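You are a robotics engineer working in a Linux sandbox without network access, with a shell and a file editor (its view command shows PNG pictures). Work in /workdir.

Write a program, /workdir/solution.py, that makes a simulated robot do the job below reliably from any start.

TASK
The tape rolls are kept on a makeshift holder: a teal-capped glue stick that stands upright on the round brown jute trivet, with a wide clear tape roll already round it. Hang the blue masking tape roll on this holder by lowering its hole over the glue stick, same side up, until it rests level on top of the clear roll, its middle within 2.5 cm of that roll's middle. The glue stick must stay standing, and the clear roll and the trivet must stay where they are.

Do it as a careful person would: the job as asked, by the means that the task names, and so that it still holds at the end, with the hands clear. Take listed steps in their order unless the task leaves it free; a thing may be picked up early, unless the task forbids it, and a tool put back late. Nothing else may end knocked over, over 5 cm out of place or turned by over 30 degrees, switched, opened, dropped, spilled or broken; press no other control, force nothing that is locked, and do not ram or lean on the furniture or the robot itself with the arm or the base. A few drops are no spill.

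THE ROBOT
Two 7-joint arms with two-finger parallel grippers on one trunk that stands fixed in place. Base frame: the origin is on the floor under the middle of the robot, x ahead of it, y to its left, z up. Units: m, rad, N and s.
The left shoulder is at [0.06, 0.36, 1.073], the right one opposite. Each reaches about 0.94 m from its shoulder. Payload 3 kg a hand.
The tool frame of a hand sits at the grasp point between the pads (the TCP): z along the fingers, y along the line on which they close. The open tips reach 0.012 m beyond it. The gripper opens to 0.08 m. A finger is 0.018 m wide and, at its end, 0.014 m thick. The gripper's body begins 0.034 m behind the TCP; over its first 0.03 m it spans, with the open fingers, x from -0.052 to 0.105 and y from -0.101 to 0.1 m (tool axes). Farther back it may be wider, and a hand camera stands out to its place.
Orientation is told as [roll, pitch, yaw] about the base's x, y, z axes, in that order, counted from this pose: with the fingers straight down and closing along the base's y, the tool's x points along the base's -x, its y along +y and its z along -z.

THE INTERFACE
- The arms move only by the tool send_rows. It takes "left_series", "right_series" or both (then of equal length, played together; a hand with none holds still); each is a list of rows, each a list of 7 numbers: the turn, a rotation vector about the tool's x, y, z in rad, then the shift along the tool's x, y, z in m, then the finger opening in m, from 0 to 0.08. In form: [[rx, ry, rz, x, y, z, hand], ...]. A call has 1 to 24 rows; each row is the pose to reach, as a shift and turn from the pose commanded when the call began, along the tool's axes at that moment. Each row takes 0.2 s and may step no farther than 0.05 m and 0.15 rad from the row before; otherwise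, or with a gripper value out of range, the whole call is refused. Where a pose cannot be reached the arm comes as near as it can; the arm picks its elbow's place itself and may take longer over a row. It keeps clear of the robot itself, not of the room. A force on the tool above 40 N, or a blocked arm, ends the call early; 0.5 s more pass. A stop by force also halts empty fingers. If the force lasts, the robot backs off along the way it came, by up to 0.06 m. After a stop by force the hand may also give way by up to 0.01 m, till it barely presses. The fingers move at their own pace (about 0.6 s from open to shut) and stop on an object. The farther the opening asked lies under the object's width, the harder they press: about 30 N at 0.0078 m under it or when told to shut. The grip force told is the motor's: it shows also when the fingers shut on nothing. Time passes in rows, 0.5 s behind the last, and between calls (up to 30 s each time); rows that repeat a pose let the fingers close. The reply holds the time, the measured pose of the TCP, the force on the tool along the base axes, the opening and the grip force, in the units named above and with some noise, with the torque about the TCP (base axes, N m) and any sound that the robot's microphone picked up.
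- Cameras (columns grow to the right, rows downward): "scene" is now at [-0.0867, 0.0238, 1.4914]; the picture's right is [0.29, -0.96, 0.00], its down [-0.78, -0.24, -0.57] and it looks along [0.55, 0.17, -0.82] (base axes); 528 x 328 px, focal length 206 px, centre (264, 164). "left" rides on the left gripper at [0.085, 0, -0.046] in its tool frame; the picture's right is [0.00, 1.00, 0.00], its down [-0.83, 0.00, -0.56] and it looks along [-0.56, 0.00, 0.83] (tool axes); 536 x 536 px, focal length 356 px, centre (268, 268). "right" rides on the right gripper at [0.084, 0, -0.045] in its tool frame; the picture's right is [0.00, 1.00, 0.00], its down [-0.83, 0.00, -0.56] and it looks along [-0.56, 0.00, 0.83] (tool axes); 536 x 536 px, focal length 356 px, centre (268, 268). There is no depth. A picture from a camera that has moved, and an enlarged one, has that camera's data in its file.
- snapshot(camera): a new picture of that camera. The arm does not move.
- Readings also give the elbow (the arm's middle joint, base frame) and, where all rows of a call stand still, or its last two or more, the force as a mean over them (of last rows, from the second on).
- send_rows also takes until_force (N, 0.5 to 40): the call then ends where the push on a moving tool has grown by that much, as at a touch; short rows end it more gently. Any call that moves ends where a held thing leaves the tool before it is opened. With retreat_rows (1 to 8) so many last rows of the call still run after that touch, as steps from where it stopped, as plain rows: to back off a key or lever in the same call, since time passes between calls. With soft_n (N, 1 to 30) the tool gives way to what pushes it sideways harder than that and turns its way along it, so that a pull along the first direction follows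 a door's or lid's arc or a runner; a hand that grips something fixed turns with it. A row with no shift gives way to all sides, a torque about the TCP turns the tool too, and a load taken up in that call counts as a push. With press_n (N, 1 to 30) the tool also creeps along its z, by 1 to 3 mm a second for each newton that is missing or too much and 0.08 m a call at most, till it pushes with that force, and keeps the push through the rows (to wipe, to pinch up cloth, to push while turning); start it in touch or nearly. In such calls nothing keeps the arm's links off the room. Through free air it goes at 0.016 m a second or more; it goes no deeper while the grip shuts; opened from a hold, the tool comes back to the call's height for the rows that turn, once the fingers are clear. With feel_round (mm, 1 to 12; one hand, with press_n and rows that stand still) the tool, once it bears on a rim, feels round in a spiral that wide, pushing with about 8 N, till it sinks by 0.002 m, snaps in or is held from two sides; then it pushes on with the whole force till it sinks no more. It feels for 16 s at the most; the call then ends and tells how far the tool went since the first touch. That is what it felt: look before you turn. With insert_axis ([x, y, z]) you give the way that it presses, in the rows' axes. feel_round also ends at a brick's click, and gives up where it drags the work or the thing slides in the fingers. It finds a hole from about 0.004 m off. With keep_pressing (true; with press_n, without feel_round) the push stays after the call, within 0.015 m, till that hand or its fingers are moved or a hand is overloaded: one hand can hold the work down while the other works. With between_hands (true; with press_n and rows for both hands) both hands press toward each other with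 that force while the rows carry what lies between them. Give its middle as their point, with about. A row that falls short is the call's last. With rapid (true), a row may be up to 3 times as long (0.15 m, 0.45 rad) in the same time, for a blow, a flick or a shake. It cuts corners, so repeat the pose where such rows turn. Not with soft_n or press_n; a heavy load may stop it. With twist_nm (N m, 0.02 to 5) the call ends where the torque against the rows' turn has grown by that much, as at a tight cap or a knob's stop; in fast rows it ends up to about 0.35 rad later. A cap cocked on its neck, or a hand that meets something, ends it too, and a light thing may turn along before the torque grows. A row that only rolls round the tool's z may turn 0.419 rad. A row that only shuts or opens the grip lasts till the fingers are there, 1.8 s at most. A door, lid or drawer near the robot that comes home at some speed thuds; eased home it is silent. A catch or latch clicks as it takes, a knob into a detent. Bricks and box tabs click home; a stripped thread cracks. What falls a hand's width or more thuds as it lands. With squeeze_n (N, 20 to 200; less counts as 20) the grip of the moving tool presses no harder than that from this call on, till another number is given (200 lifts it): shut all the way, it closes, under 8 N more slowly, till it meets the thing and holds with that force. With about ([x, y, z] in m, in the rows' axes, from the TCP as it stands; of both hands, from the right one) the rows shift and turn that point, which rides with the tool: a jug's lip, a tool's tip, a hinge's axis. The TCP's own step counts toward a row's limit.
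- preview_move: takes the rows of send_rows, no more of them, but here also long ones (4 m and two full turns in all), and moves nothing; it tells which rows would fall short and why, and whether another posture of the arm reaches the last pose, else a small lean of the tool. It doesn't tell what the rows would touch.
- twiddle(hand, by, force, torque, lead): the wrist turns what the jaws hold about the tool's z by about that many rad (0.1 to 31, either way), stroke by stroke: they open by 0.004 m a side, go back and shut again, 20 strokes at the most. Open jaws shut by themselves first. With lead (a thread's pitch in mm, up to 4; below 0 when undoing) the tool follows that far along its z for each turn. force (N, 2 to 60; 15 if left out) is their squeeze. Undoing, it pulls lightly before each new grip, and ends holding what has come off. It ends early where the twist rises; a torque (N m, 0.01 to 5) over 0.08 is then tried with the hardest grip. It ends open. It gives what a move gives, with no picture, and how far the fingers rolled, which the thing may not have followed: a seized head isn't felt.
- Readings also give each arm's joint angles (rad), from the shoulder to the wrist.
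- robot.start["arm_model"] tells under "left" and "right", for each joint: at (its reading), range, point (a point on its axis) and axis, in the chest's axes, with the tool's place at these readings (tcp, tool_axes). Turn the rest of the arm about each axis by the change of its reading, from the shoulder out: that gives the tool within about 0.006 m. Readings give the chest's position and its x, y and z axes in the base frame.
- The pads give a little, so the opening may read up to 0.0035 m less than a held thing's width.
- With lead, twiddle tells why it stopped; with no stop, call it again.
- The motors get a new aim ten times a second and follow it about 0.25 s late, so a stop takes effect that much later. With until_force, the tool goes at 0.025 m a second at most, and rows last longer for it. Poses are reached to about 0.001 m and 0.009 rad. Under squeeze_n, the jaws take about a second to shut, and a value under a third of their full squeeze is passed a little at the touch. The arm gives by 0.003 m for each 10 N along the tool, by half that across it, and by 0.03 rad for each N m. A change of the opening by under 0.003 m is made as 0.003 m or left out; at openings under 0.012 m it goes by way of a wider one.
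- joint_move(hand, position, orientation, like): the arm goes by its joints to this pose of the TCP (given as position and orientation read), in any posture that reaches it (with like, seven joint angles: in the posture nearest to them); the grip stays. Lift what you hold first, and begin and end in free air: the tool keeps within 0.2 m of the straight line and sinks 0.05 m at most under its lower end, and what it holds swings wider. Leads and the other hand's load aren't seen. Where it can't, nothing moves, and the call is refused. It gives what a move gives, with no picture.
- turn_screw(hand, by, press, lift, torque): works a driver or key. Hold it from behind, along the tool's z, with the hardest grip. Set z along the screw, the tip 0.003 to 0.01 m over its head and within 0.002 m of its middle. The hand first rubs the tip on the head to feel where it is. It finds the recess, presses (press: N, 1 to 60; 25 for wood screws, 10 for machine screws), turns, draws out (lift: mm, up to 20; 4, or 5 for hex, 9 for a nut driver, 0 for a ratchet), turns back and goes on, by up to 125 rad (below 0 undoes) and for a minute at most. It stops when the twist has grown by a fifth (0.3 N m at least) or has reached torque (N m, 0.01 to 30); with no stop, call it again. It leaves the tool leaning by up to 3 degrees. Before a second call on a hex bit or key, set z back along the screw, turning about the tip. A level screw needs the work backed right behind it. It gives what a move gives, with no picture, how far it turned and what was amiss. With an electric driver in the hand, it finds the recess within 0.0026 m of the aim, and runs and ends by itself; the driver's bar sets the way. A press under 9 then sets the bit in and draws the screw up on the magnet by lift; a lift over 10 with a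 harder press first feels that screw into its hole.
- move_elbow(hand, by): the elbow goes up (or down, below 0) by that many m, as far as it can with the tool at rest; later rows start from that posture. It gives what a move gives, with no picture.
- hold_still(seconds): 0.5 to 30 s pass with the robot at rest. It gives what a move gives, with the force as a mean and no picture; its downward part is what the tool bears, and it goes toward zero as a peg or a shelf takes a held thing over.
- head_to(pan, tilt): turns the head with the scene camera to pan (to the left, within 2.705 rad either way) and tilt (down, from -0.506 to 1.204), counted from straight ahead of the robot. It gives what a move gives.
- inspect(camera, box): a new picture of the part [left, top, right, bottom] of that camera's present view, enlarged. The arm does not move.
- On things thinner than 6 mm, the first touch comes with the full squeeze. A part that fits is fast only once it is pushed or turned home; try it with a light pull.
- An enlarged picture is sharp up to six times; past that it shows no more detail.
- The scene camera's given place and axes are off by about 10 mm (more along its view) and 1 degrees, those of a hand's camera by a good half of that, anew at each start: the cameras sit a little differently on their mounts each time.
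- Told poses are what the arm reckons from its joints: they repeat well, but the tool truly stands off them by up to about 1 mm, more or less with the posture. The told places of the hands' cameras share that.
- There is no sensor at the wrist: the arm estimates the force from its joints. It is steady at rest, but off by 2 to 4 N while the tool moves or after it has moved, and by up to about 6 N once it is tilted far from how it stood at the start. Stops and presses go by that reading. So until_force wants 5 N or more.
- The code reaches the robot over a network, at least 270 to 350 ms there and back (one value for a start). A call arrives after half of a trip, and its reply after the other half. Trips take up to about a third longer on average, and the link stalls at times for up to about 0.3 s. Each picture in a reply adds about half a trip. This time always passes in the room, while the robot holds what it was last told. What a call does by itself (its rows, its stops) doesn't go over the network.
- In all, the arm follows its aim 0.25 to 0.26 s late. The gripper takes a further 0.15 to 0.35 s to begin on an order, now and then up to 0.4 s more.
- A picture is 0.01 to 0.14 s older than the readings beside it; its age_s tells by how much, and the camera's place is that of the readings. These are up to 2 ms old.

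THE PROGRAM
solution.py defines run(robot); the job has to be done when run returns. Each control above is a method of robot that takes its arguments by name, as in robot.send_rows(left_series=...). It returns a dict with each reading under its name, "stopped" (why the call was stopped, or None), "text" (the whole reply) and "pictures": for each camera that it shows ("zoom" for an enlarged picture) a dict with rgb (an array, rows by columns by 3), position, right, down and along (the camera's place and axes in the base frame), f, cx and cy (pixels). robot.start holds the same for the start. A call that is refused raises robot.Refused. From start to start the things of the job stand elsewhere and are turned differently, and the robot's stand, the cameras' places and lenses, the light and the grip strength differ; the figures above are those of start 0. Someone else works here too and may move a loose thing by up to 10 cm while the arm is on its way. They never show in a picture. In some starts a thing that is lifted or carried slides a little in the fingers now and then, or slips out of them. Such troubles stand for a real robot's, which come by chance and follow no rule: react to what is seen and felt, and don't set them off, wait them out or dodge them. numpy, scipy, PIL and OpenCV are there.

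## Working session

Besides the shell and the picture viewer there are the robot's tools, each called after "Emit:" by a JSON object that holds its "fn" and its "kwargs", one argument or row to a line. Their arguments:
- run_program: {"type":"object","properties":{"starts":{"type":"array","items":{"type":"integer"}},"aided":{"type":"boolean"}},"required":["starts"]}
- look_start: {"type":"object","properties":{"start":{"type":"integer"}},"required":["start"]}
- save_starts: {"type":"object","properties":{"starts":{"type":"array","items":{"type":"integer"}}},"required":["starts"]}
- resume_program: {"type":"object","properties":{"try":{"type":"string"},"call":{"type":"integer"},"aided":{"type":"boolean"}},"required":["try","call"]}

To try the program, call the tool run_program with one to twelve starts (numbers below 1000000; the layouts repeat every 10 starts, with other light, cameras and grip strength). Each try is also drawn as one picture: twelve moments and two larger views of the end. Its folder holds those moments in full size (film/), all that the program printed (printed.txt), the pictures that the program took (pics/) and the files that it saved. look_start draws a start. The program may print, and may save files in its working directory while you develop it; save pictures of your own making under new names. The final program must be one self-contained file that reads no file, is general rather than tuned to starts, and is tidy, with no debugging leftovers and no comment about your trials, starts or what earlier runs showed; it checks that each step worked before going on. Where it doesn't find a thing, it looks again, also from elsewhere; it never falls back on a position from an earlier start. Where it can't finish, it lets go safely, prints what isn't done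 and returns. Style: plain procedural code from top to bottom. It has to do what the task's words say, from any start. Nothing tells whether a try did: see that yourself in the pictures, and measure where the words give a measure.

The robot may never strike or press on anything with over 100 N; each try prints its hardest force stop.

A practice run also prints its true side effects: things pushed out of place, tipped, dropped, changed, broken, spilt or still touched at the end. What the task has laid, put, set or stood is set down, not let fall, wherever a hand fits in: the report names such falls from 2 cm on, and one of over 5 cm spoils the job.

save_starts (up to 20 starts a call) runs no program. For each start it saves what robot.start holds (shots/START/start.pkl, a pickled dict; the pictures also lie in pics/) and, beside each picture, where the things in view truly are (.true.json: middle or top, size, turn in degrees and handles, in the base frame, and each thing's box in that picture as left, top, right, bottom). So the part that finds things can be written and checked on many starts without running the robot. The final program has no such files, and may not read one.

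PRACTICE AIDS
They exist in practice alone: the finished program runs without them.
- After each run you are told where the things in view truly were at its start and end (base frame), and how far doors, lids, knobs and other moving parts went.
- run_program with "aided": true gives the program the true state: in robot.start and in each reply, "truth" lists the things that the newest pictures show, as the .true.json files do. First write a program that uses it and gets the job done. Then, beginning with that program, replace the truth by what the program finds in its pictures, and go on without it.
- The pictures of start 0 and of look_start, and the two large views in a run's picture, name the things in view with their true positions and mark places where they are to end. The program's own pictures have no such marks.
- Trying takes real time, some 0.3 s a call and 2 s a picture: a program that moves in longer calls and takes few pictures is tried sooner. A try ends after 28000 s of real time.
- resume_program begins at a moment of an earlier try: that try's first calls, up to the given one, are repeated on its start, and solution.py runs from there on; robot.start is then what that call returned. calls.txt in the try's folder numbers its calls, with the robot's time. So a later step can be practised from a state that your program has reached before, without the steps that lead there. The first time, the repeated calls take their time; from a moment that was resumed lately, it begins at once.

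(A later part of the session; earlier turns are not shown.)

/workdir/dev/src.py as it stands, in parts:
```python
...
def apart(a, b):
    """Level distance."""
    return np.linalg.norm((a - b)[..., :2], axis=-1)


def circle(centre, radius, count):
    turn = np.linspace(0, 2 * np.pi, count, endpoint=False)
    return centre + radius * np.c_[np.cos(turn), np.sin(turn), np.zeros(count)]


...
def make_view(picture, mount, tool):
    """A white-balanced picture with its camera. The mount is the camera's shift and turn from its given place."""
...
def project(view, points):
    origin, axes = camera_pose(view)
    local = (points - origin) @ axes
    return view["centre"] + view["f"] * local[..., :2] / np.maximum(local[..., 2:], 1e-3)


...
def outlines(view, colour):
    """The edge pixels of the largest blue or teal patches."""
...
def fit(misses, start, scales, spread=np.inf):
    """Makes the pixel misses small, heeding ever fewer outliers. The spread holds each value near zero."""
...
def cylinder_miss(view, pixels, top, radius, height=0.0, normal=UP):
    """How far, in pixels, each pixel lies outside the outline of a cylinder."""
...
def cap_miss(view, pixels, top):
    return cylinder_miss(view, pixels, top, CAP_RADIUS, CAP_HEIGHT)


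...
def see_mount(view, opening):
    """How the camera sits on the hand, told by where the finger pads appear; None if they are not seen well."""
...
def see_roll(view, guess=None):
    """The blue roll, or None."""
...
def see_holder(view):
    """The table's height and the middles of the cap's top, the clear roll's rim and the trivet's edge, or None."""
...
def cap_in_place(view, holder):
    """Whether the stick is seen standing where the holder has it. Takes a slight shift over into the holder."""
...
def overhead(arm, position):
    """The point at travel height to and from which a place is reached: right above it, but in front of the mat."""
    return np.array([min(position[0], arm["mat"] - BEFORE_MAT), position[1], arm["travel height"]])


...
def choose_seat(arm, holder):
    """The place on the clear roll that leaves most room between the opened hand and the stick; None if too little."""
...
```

View /workdir/runs/012_start31/film.png

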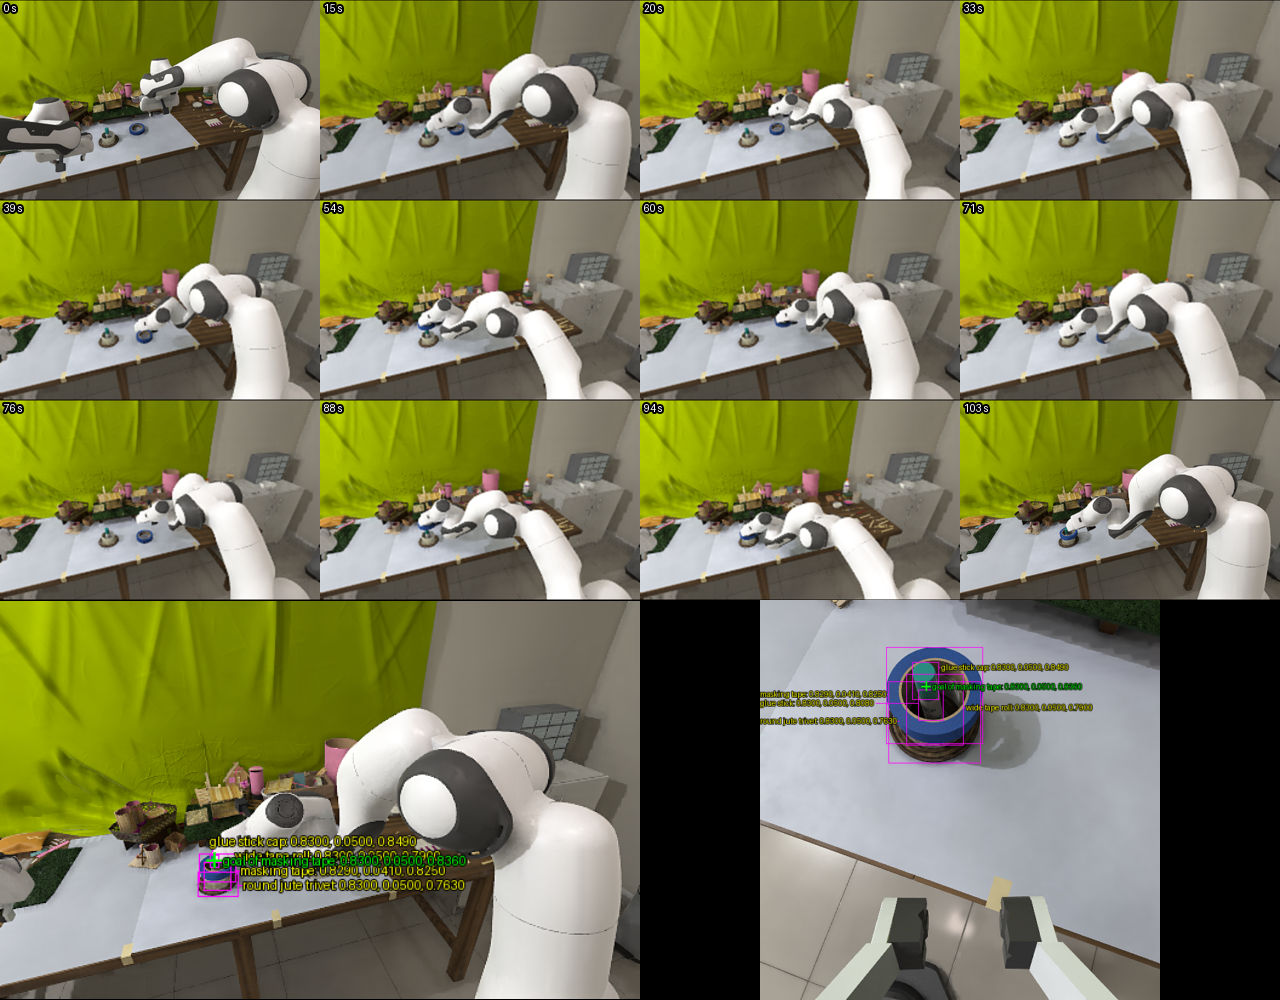

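```bash
cd /workdir; cat > dev/pp.py <<'E'
import sys,glob,cv2,numpy as np
d,size=sys.argv[1],int(sys.argv[2]); fs=sorted(glob.glob(d+'/pics/*_right.png'))
if len(sys.argv)>3: fs=[f for f in fs if int(f.split('/')[-1][:3]) in map(int,sys.argv[3].split(','))]
ims=[]
for f in fs:
    im=cv2.resize(cv2.imread(f),(size,size),interpolation=cv2.INTER_AREA); cv2.putText(im,f.split('/')[-1][:3],(4,16),0,.55,(0,0,255),2); ims.append(im)
n=max(1,1500//size)
while len(ims)%n: ims.append(np.zeros_like(ims[0]))
cv2.imwrite('/tmp/z.png',np.vstack([np.hstack(ims[i:i+n]) for i in range(0,len(ims),n)]))
E
python3 dev/pp.py runs/012_start31 375 12,17,22,26,28,31,35,40,43,45,55,57
```

```text
(no output)
```

View /tmp/z.png

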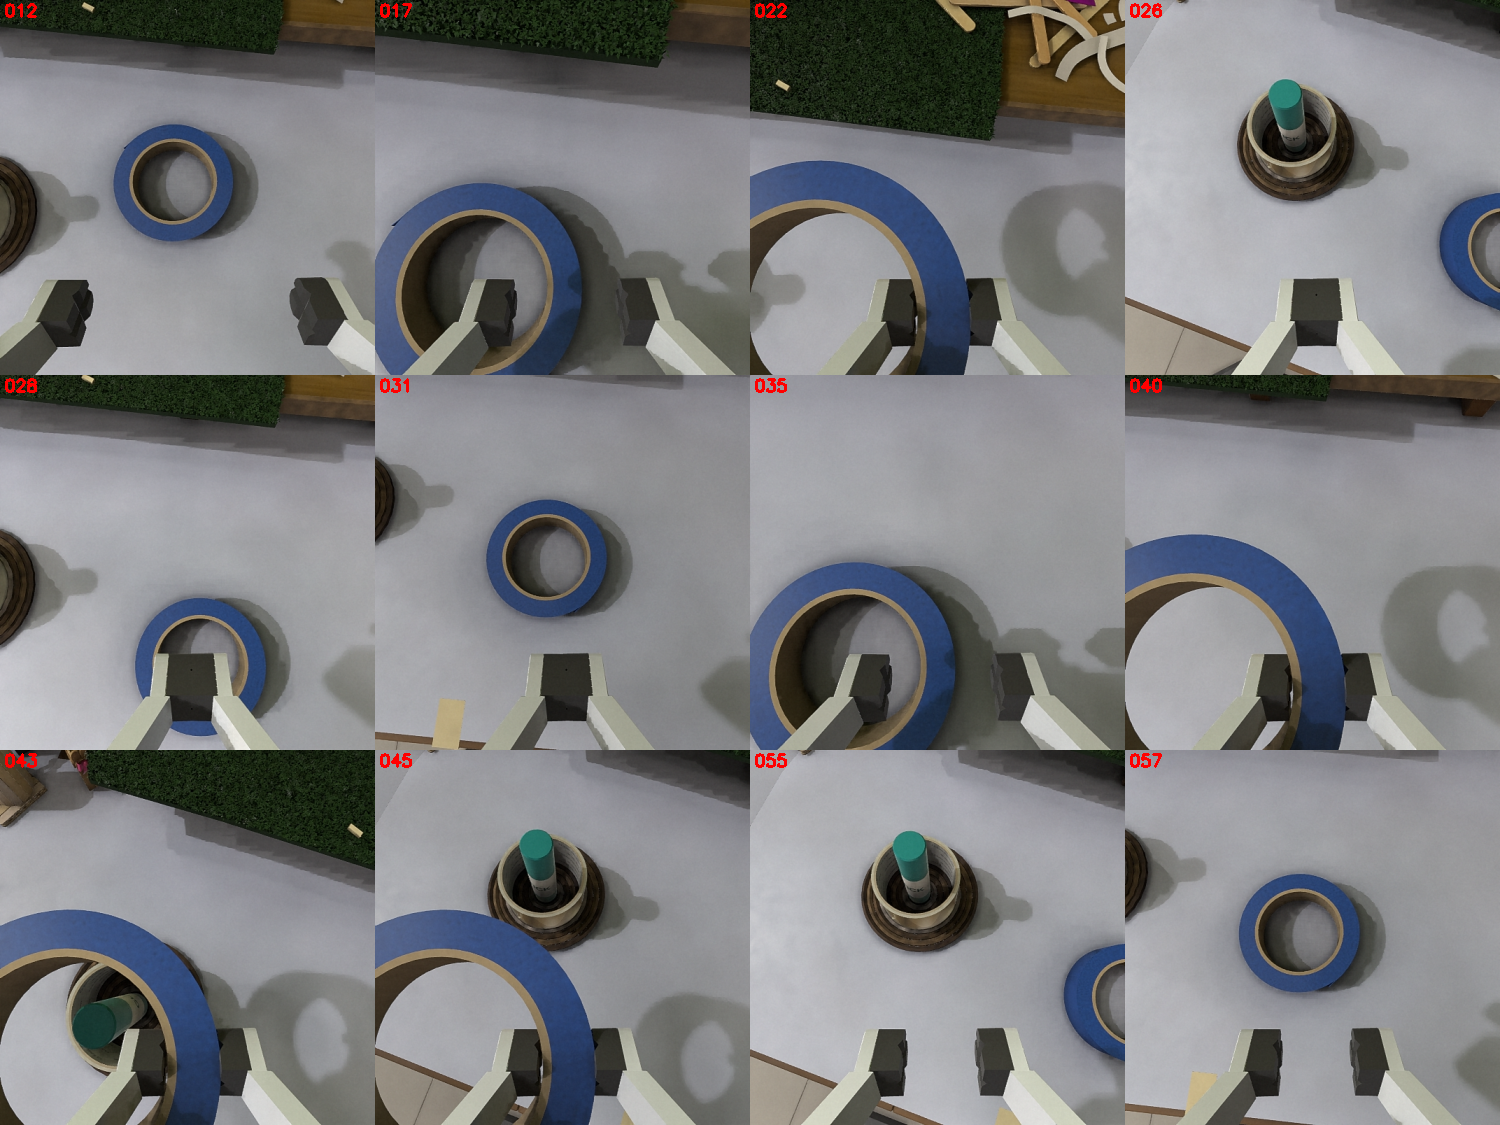

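```bash
cd /workdir; cat > /tmp/c.py <<'E'
import cv2,numpy as np
d='runs/012_start31/pics/'
def crop(n,c,r):
    im=cv2.imread(d+f'{n:03d}_right.png'); im=cv2.copyMakeBorder(im,100,100,100,100,cv2.BORDER_CONSTANT)
    x,y=c[0]+100,c[1]+100
    o=cv2.resize(im[y-r:y+r,x-r:x+r],(600,600),interpolation=cv2.INTER_CUBIC); o=(255*(o/255.)**0.7).astype(np.uint8); cv2.putText(o,str(n),(4,20),0,.7,(0,0,255),2); return o
cv2.imwrite('/tmp/z.png',np.hstack([crop(12,(248,262),100),crop(31,(245,262),100),crop(57,(250,262),100)]))
E
python3 /tmp/c.py; cat runs/012_start31/pics/043_right.json | head -40
```

```text
{"position": [0.8709, 0.0048, 1.0044], "right": [0.334, -0.9424, -0.017], "down": [-0.9305, -0.3268, -0.1655], "along": [0.1504, 0.0711, -0.9861], "f": 356.1, "cx": 268.0, "cy": 268.0, "age_s": 0.023}
```

View /tmp/z.png

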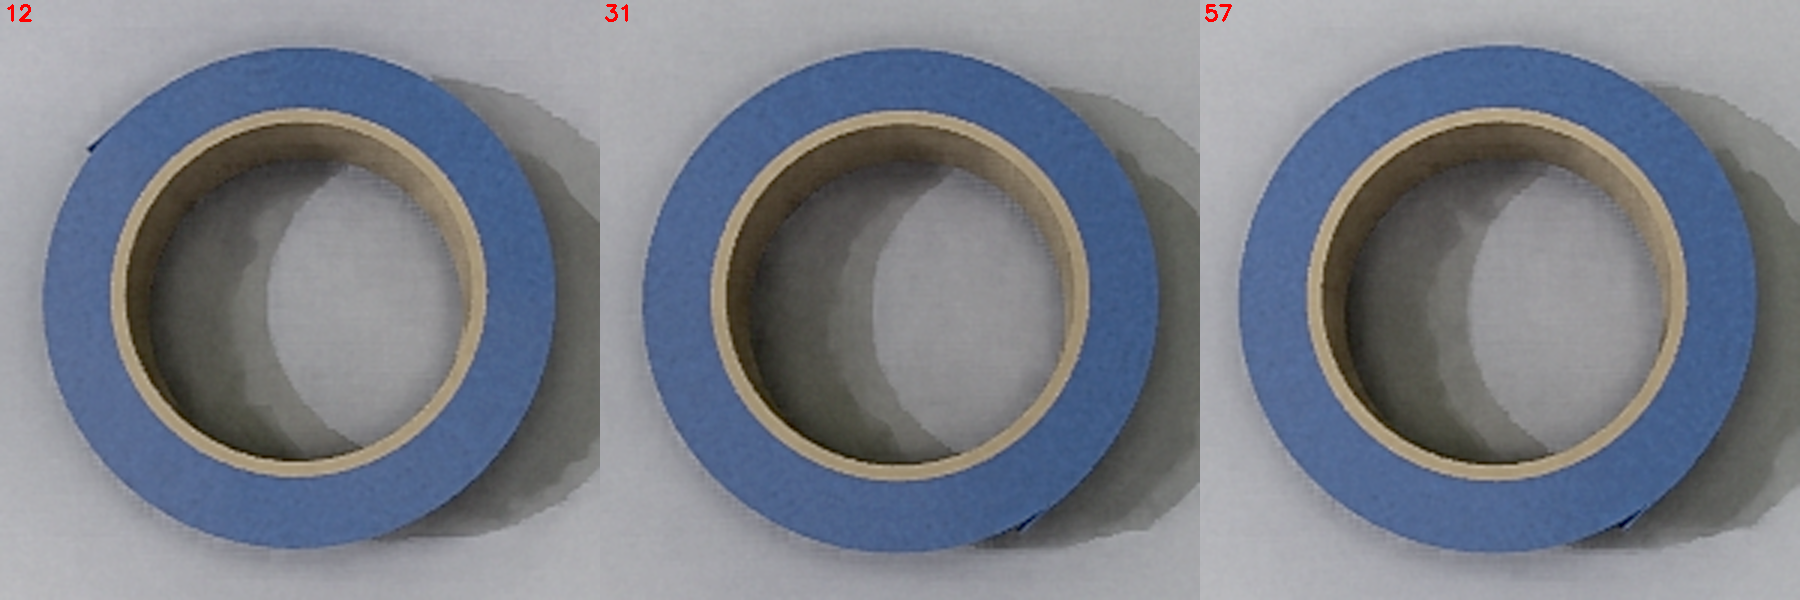

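```bash
cd /workdir; cp dev/src.py dev/src_v3.py; cat dev/src.py dev/trace.py > solution.py; for s in 23 24 25 28 29; do echo -n "$s: "; awk '{printf "%s ", substr($4,1,2)}' runs/012_start$s/calls.txt; echo; done
```

```text
23: se se se sn se sn se sn se sn pr se se sn se se sn se sn se sn pr se se sn se se se se sn se sn se sn se sn se se se sn se sn se 
24: se se se sn se sn se sn se sn pr se se sn se se se se se sn se sn pr se se sn se se se sn se sn se sn se sn se se se sn se sn se 
25: se se se sn se sn se sn se sn pr se se sn se se sn se sn se sn pr se se sn se se se se sn se sn pr se se sn se se se sn se sn se sn se sn se se se sn se sn se 
28: se se se sn se sn se sn se sn pr se se sn se se sn se sn se sn pr se se sn se se se sn se sn se sn se sn se se se sn se sn se 
29: se se se sn se sn se sn se sn pr se se sn se se sn se sn se sn pr se se sn se se se sn se sn se sn se sn se se se sn se sn se 
```

Emit:
{"fn": "run_program", "kwargs": {
  "starts": [31],
  "aided": true
}}

```text
start 31: the program ran to its end; ended at 47 s after 31 calls; force stops 0; side effects: none; picture: runs/013_start31/film.png
truly, at the start (base frame, m): masking tape middle [0.882, -0.151, 0.772], turned 151.0 degrees; wide tape roll middle [0.83, 0.05, 0.79], turned -90.0 degrees; glue stick cap middle [0.83, 0.05, 0.849], turned -90.0 degrees; glue stick middle [0.83, 0.05, 0.808], turned -90.0 degrees; round jute trivet middle [0.83, 0.05, 0.763], turned -90.0 degrees
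truly, at the end (base frame, m): masking tape middle [0.829, 0.041, 0.825], turned 165.0 degrees; wide tape roll middle [0.83, 0.05, 0.79], turned -90.0 degrees; glue stick cap middle [0.83, 0.05, 0.849], turned -90.0 degrees; glue stick middle [0.83, 0.05, 0.808], turned -90.0 degrees; round jute trivet middle [0.83, 0.05, 0.763], turned -90.0 degrees
Done: the blue roll rests level on the clear roll, round the standing glue stick.
```

```bash
cd /workdir; cat > dev/replay.py <<'E'
import sys,json,pickle,numpy as np,cv2
sys.path.insert(0,'/workdir/dev')
import src as S
v0=pickle.load(open('/workdir/runs/013_start31/views.pkl','rb'))[1]
p,a=v0['tool']; CAM_T=(v0['origin']-p)@a; CAM_R=a.T@v0['axes']
def load(run,n,mount=np.zeros(6),cam='right'):
    j=json.load(open(f'/workdir/runs/{run}/pics/{n:03d}_{cam}.json')); j['rgb']=cv2.imread(f'/workdir/runs/{run}/pics/{n:03d}_{cam}.png')[...,::-1]
    ax=np.column_stack([j['right'],j['down'],j['along']])@CAM_R.T
    return S.make_view(j,mount,(np.array(j['position'])-ax@CAM_T,ax))
E
cat > /tmp/r.py <<'E'
import sys; sys.path.insert(0,'/workdir/dev')
from replay import *
np.set_printoptions(precision=4,suppress=True)
R='012_start31'
v=load(R,7); m=S.see_mount(v,0.08); v['mount']=m; H=S.see_holder(v); print(m,H)
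for n in (22,40,43,67,70):
    v=load(R,n,m); p,a=v['tool']; r=S.see_roll(v,p+a@[0.005,-0.047,-0.002]); print(n,p,r,(r[0]-p)@a,r[1]@a)
    if n in (43,70):
        arm={'held':((r[0]-p)@a,r[1]@a)}
        print(' seat',S.choose_seat(arm,H), 'cap',S.cap_in_place(v,dict(H)))
        for cap in S.outlines(v,'teal'):
            top=H['cap']+np.r_[S.fit(lambda x:S.cap_miss(v,cap,H['cap']+np.r_[x,0]),np.zeros(2),(5,.7)),0]
            print('  ',len(cap),top,np.mean(np.abs(S.cap_miss(v,cap,top))<1.5))
            im=np.clip(v['rgb'],0,255).astype(np.uint8)[300:470,60:260]; im=cv2.resize(im,None,fx=4,fy=4)
            for q,e in zip(cap,S.cap_miss(v,cap,top)): cv2.circle(im,tuple(((q-[60,300]+.5)*4).astype(int)),2,(0,255,0) if abs(e)<1.5 else (255,0,0),-1)
            cv2.imwrite(f'/tmp/c{n}.png',im[...,::-1]); break
cv2.imwrite('/tmp/z.png',np.hstack([cv2.imread('/tmp/c43.png'),cv2.imread('/tmp/c70.png')]))
E
python3 /tmp/r.py
```

```text
[-0.0007 -0.0018 -0.0004  0.0001 -0.0002  0.0067] {'cap': array([0.8292, 0.049 , 0.8635]), 'rim': array([0.8303, 0.049 , 0.8125]), 'trivet': array([0.831 , 0.0487, 0.7625]), 'table': np.float64(0.7594511568727602)}
22 [ 0.8852 -0.1993  0.9096] (array([ 0.8808, -0.153 ,  0.9128]), array([-0.0186,  0.0268,  0.9995])) [ 0.0031 -0.0465 -0.0022] [ 0.6928 -0.0157 -0.7209]
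40 [ 0.7898 -0.2347  0.9103] (array([ 0.7865, -0.1885,  0.9135]), array([-0.0193,  0.0192,  0.9996])) [ 0.0033 -0.0463 -0.0017] [ 0.6912 -0.0144 -0.7225]
43 [ 0.8432 -0.0039  0.9101] (array([0.8288, 0.0401, 0.9144]), array([ 0.0007, -0.0019,  1.    ])) [ 0.0032 -0.0463 -0.0017] [ 0.6901 -0.0154 -0.7235]
 seat [0.8295 0.04   0.8375] cap False
   151 [0.8274 0.0529 0.8635] 0.23178807947019867
67 [ 0.7902 -0.2343  0.91  ] (array([ 0.7873, -0.1883,  0.9097]), array([ 0.0015, -0.0173,  0.9998])) [ 0.0011 -0.0461  0.0008] [ 0.7081  0.0291 -0.7055]
70 [ 0.8433 -0.0046  0.9161] (array([0.8294, 0.0394, 0.9149]), array([-0.0016,  0.0017,  1.    ])) [ 0.0011 -0.0461  0.0007] [ 0.7083  0.0294 -0.7052]
 seat [0.8287 0.0401 0.8375] cap True
   264 [0.8308 0.0483 0.8635] 0.5037878787878788
```

View /tmp/z.png

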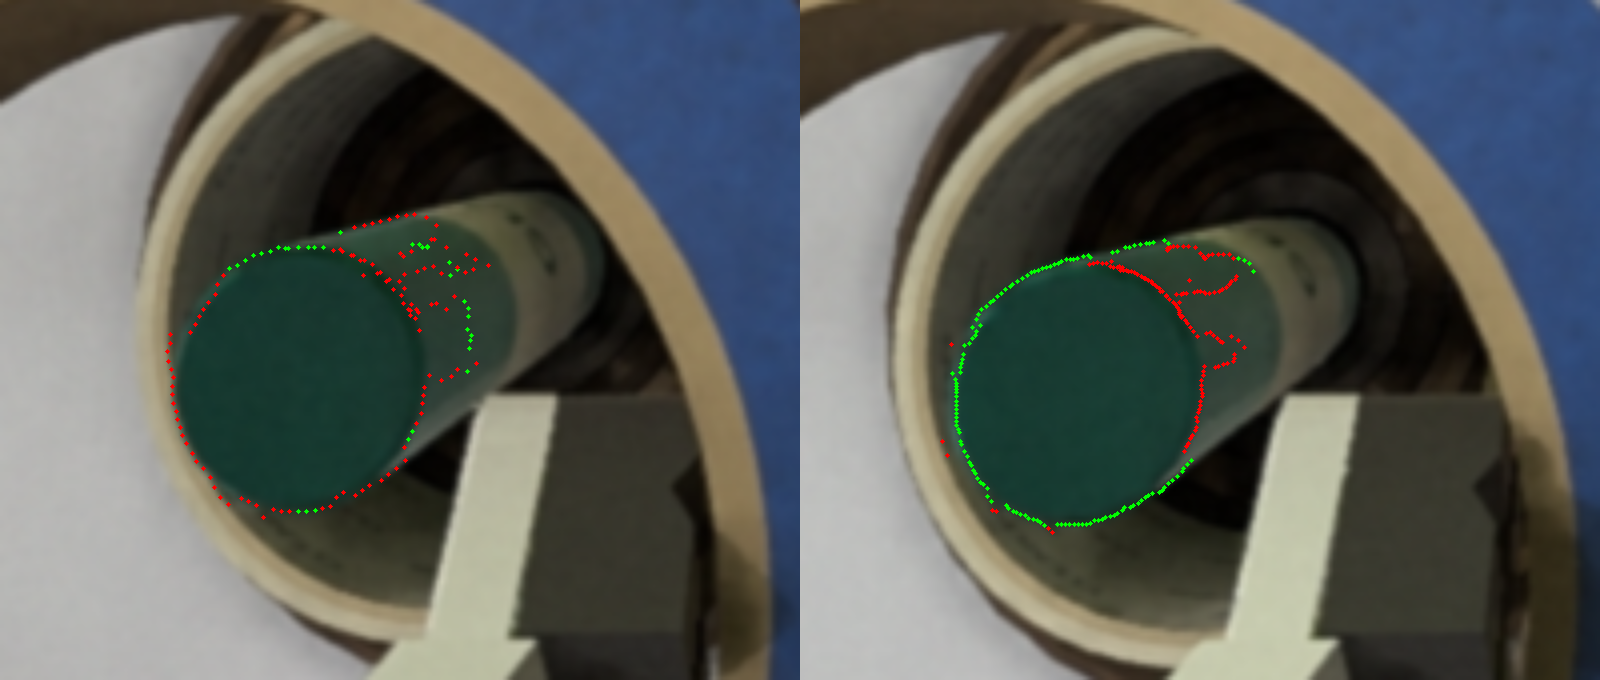

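```bash
cd /workdir; cat > /tmp/e.py <<'E'
import sys,glob,os; sys.path.insert(0,'/workdir/dev')
from replay import *
from multiprocessing import Pool
def new_miss(v,px,top):
    a=S.cylinder_miss(v,px,top,S.CAP_RADIUS,S.CAP_HEIGHT); b=S.cylinder_miss(v,px,top,S.CAP_RADIUS)
    return np.where(np.abs(a)<np.abs(b),a,b)
def one(R):
    ns=sorted(int(os.path.basename(f)[:3]) for f in glob.glob(f'/workdir/runs/{R}/pics/*_right.png'))[1:]
    v=load(R,ns[1]); m=S.see_mount(v,0.08)
    if m is None: return R+' no mount'
    v['mount']=m; H=S.see_holder(v)
    if H is None: return R+' no holder'
    out=[R]
    for n in ns[2:]:
        v=load(R,n,m); p=v['tool'][0]; d=p-H['cap']
        kind='O' if S.apart(p,H['cap'])<0.07 and 0.035<d[2]<0.08 else 'H' if 0.12<S.apart(p,H['cap'])<0.15 and abs(d[2]-0.07)<0.005 and d[0]<-0.09 else None
        if not kind: continue
        caps=S.outlines(v,'teal')
        if not caps: out.append(f'{kind}{n}:none'); continue
        cap=caps[0]; t=''
        for f,sc in ((S.cap_miss,(5,.7)),(new_miss,(5,.7)),(new_miss,(3,.7))):
            x=S.fit(lambda x:f(v,cap,H['cap']+np.r_[x,0]),np.zeros(2),sc)
            t+=' %.2f/%.1f'%(np.mean(np.abs(f(v,cap,H['cap']+np.r_[x,0]))<1.5),1000*np.linalg.norm(x))
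        out.append(f'[{kind}{n}{t}]')
    return ' '.join(out)
if __name__=='__main__':
    runs=[os.path.basename(r) for r in sorted(glob.glob('/workdir/runs/0*')) if int(os.path.basename(r)[:3])>=5]
    with Pool(4) as P:
        for o in P.map(one,runs): print(o[:260])
E
OMP_NUM_THREADS=1 python3 /tmp/e.py
```

```text
005_start0 no mount
006_start20 [H20 0.88/0.3 0.89/0.4 0.89/0.4] [O39 0.50/1.0 0.72/1.0 0.72/1.0] [O41 0.56/1.0 0.72/1.0 0.72/1.0] [H51 0.76/0.6 0.78/0.6 0.78/0.6]
006_start21 [O26 0.64/1.2 0.83/1.2 0.83/1.2] [H36 0.90/0.4 0.90/0.4 0.90/0.4]
006_start22 [H21 0.86/0.3 0.86/0.3 0.86/0.3] [O39 0.59/1.1 0.75/1.0 0.75/1.0] [H51 0.73/0.5 0.75/0.5 0.75/0.5]
007_start1
007_start2 [H38 0.83/0.1 0.85/0.1 0.85/0.1] [O57 0.58/0.7 0.79/0.7 0.79/0.7] [H67 0.73/0.4 0.75/0.4 0.75/0.4]
007_start7 [H79 0.91/0.1 0.92/0.1 0.92/0.1] [H97 0.89/0.3 0.90/0.3 0.90/0.3] [H114 0.96/0.1 0.98/0.2 0.98/0.2] [O128 0.51/0.7 0.66/0.8 0.66/0.8] [H137 0.83/0.5 0.86/0.5 0.86/0.5]
007_start8 [H37 0.83/0.2 0.87/0.2 0.87/0.2] [O54 0.44/0.7 0.62/0.7 0.62/0.7] [H64 0.77/0.4 0.80/0.4 0.80/0.4]
007_start9 [H37 0.87/0.4 0.87/0.4 0.87/0.4] [O56 0.68/1.8 0.80/1.8 0.80/1.8] [H66 0.87/0.6 0.88/0.6 0.88/0.6]
008_start0 [O55 0.50/1.2 0.73/1.0 0.73/1.0] [H65 0.79/0.5 0.80/0.6 0.80/0.6]
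008_start4 [H38 0.82/0.1 0.85/0.1 0.85/0.1] [O56 0.43/0.8 0.60/1.1 0.60/1.1] [H66 0.91/0.7 0.90/0.7 0.90/0.7]
008_start5 [O55 0.47/0.6 0.63/0.8 0.63/0.8] [H65 0.92/0.8 0.92/0.8 0.92/0.8]
008_start6 [O54 0.54/1.5 0.75/1.3 0.75/1.3] [H64 0.79/1.1 0.82/1.1 0.82/1.1]
009_start1 [H30 0.91/0.4 0.92/0.4 0.92/0.4] [H53 0.92/0.2 0.93/0.2 0.93/0.2] [H72 0.92/0.5 0.92/0.5 0.92/0.5] [H92 0.96/0.5 0.96/0.5 0.96/0.5] [H111 0.92/0.5 0.92/0.5 0.92/0.5] [H129 0.95/0.4 0.96/0.4 0.96/0.4] [H148 0.96/0.5 0.96/0.5 0.96/0.5] [H166 0.92/0.3 
009_start11 [H51 0.90/0.4 0.93/0.4 0.93/0.4] [H71 0.94/0.4 0.94/0.4 0.94/0.4] [H90 0.91/0.6 0.91/0.6 0.91/0.6] [O108 0.53/2.1 0.77/1.9 0.77/1.9] [H118 0.82/0.6 0.82/0.6 0.82/0.6]
009_start3 [H66 0.84/0.2 0.85/0.2 0.85/0.2] [O84 0.77/1.2 0.93/1.2 0.93/1.2] [H94 0.77/0.1 0.80/0.1 0.80/0.1]
010_start1 [H31 0.93/0.2 0.95/0.2 0.95/0.2] [H54 0.95/0.1 0.95/0.1 0.95/0.1] [O73 0.59/1.3 0.87/1.1 0.87/1.1] [H83 0.80/1.1 0.80/1.1 0.80/1.1]
010_start11 [H52 0.97/0.4 0.97/0.4 0.97/0.4] [H73 0.94/0.3 0.95/0.4 0.95/0.4] [O91 0.38/0.9 0.60/1.5 0.60/1.5] [H101 0.85/0.1 0.86/0.1 0.86/0.1]
010_start3 [H30 0.81/0.2 0.82/0.2 0.82/0.2] [O49 0.52/1.1 0.76/1.1 0.76/1.1] [H59 0.75/0.6 0.78/0.7 0.78/0.7]
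011_start0 [O25 0.53/1.2 0.73/1.1 0.73/1.1]
011_start1 [O25 0.57/1.6 0.80/1.4 0.80/1.4] [H31 0.93/0.1 0.95/0.2 0.95/0.2] [H40 0.92/0.1 0.93/0.1 0.93/0.1] [O55 0.39/0.9 0.74/1.2 0.74/1.2] [H65 0.81/0.5 0.84/0.6 0.84/0.6]
011_start3 [O25 0.51/1.4 0.67/1.4 0.67/1.4] [O30 0.57/1.3 0.73/1.3 0.73/1.3] [H32 0.75/0.5 0.76/0.5 0.76/0.5]
011_start4 [O29 0.69/0.9 0.78/0.9 0.78/0.9] [H31 0.85/0.3 0.86/0.3 0.86/0.3] [O48 0.50/0.8 0.71/0.9 0.71/0.9] [H58 0.74/0.6 0.76/0.6 0.76/0.6]
011_start5 [O25 0.57/1.5 0.77/1.3 0.77/1.3] [O31 0.26/26.2 0.30/26.4 0.30/26.4] [H33 0.40/43.7 0.60/46.8 0.60/46.8]
012_start23 [H21 0.85/0.4 0.86/0.3 0.86/0.3] [O39 0.47/0.3 0.57/0.5 0.57/0.5] [H49 0.81/1.1 0.82/1.2 0.82/1.2]
012_start24 [H25 0.83/0.3 0.88/0.3 0.88/0.3] [O40 0.52/1.8 0.66/1.8 0.66/1.8] [H50 0.78/0.7 0.79/0.7 0.79/0.7]
012_start25 [H21 0.89/0.2 0.90/0.2 0.90/0.2] [H37 0.87/0.1 0.89/0.1 0.89/0.1] [O52 0.53/0.9 0.70/0.9 0.70/0.9] [H62 0.79/0.7 0.79/0.7 0.79/0.7]
012_start26 [O25 0.67/1.3 0.89/1.1 0.89/1.1] [H35 0.74/0.7 0.77/0.6 0.77/0.6]
012_start27 [O25 0.57/1.2 0.76/1.0 0.76/1.0] [H35 0.83/0.2 0.86/0.3 0.86/0.3]
012_start28 [H20 0.90/0.4 0.91/0.4 0.91/0.4] [O37 0.63/1.4 0.84/1.3 0.84/1.3] [H47 0.78/0.3 0.79/0.3 0.79/0.3]
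012_start29 [H21 0.82/0.2 0.85/0.2 0.85/0.2] [O39 0.52/1.1 0.74/1.1 0.74/1.1] [H49 0.71/0.4 0.72/0.4 0.72/0.4]
012_start30 [O25 0.56/1.2 0.78/1.2 0.78/1.2] [H35 0.81/0.6 0.83/0.6 0.83/0.6]
012_start31 [H26 0.89/0.2 0.90/0.2 0.90/0.2] [O43 0.23/4.3 0.63/1.8 0.63/1.8] [H45 0.92/0.3 0.93/0.3 0.93/0.3] [H55 0.91/0.5 0.91/0.5 0.91/0.5] [O70 0.50/1.8 0.74/1.4 0.74/1.4] [H80 0.80/0.5 0.83/0.5 0.83/0.5]
012_start32 [O25 0.54/0.8 0.75/1.0 0.75/1.0] [H35 0.74/0.1 0.74/0.1 0.74/0.1]
013_start31 [O25 0.45/1.4 0.63/1.3 0.63/1.3] [H35 0.82/0.5 0.83/0.6 0.83/0.6]
```

```bash
cd /workdir; cat > /tmp/collect.py <<'E'
import sys,glob,os; sys.path.insert(0,'/workdir/dev')
from replay import *
from multiprocessing import Pool
def one(R):
    ns=sorted(int(os.path.basename(f)[:3]) for f in glob.glob(f'/workdir/runs/{R}/pics/*_right.png'))[1:]
    v=load(R,ns[1]); m=S.see_mount(v,0.08); out=[]
    if m is None: return out
    for n in ns[2:]:
        v=load(R,n,m); p,a=v['tool']
        if not (abs(p[2]-0.915)<0.012 or abs(p[2]-0.968)<0.006): continue
        ah=np.cross(S.UP,a[:,1]); g=p+0.08*ah-0.015*a[:,1]-0.13*S.UP
        r=S.see_roll(v,g)
        if r and np.linalg.norm(r[0]-g)<0.02: out.append((R,n,m,r))
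    return out
if __name__=='__main__':
    runs=[os.path.basename(r) for r in sorted(glob.glob('/workdir/runs/0*')) if int(os.path.basename(r)[:3])>=6]
    with Pool(4) as P: A=sum(P.map(one,runs),[])
    pickle.dump(A,open('/workdir/dev/overhead.pkl','wb')); print(len(A))
E
OMP_NUM_THREADS=1 python3 /tmp/collect.py
cat > /tmp/w.py <<'E'
import sys; sys.path.insert(0,'/workdir/dev')
from replay import *
from scipy.ndimage import map_coordinates, median_filter
A=pickle.load(open('/workdir/dev/overhead.pkl','rb'))
rows=[]
for R,n,m,r in A[::4]:
    v=load(R,n,m)
    rad=S.ROLL_RADIUS+np.arange(0.007,-0.003,-0.00025)
    px=S.project(v,np.array([S.circle(r[0],q,1440) for q in rad]))
    im=np.stack([map_coordinates(c,[px[...,1],px[...,0]],order=1) for c in v['rgb'].transpose(2,0,1)],-1)
    im=np.clip(im,0,255).astype(np.uint8).copy(); cv2.putText(im,f'{R} {n}',(4,14),0,.45,(255,0,0),1); rows.append(im)
cv2.imwrite('/tmp/z.png',np.vstack(rows)[...,::-1])
E
python3 /tmp/w.py
```

```text
117
```

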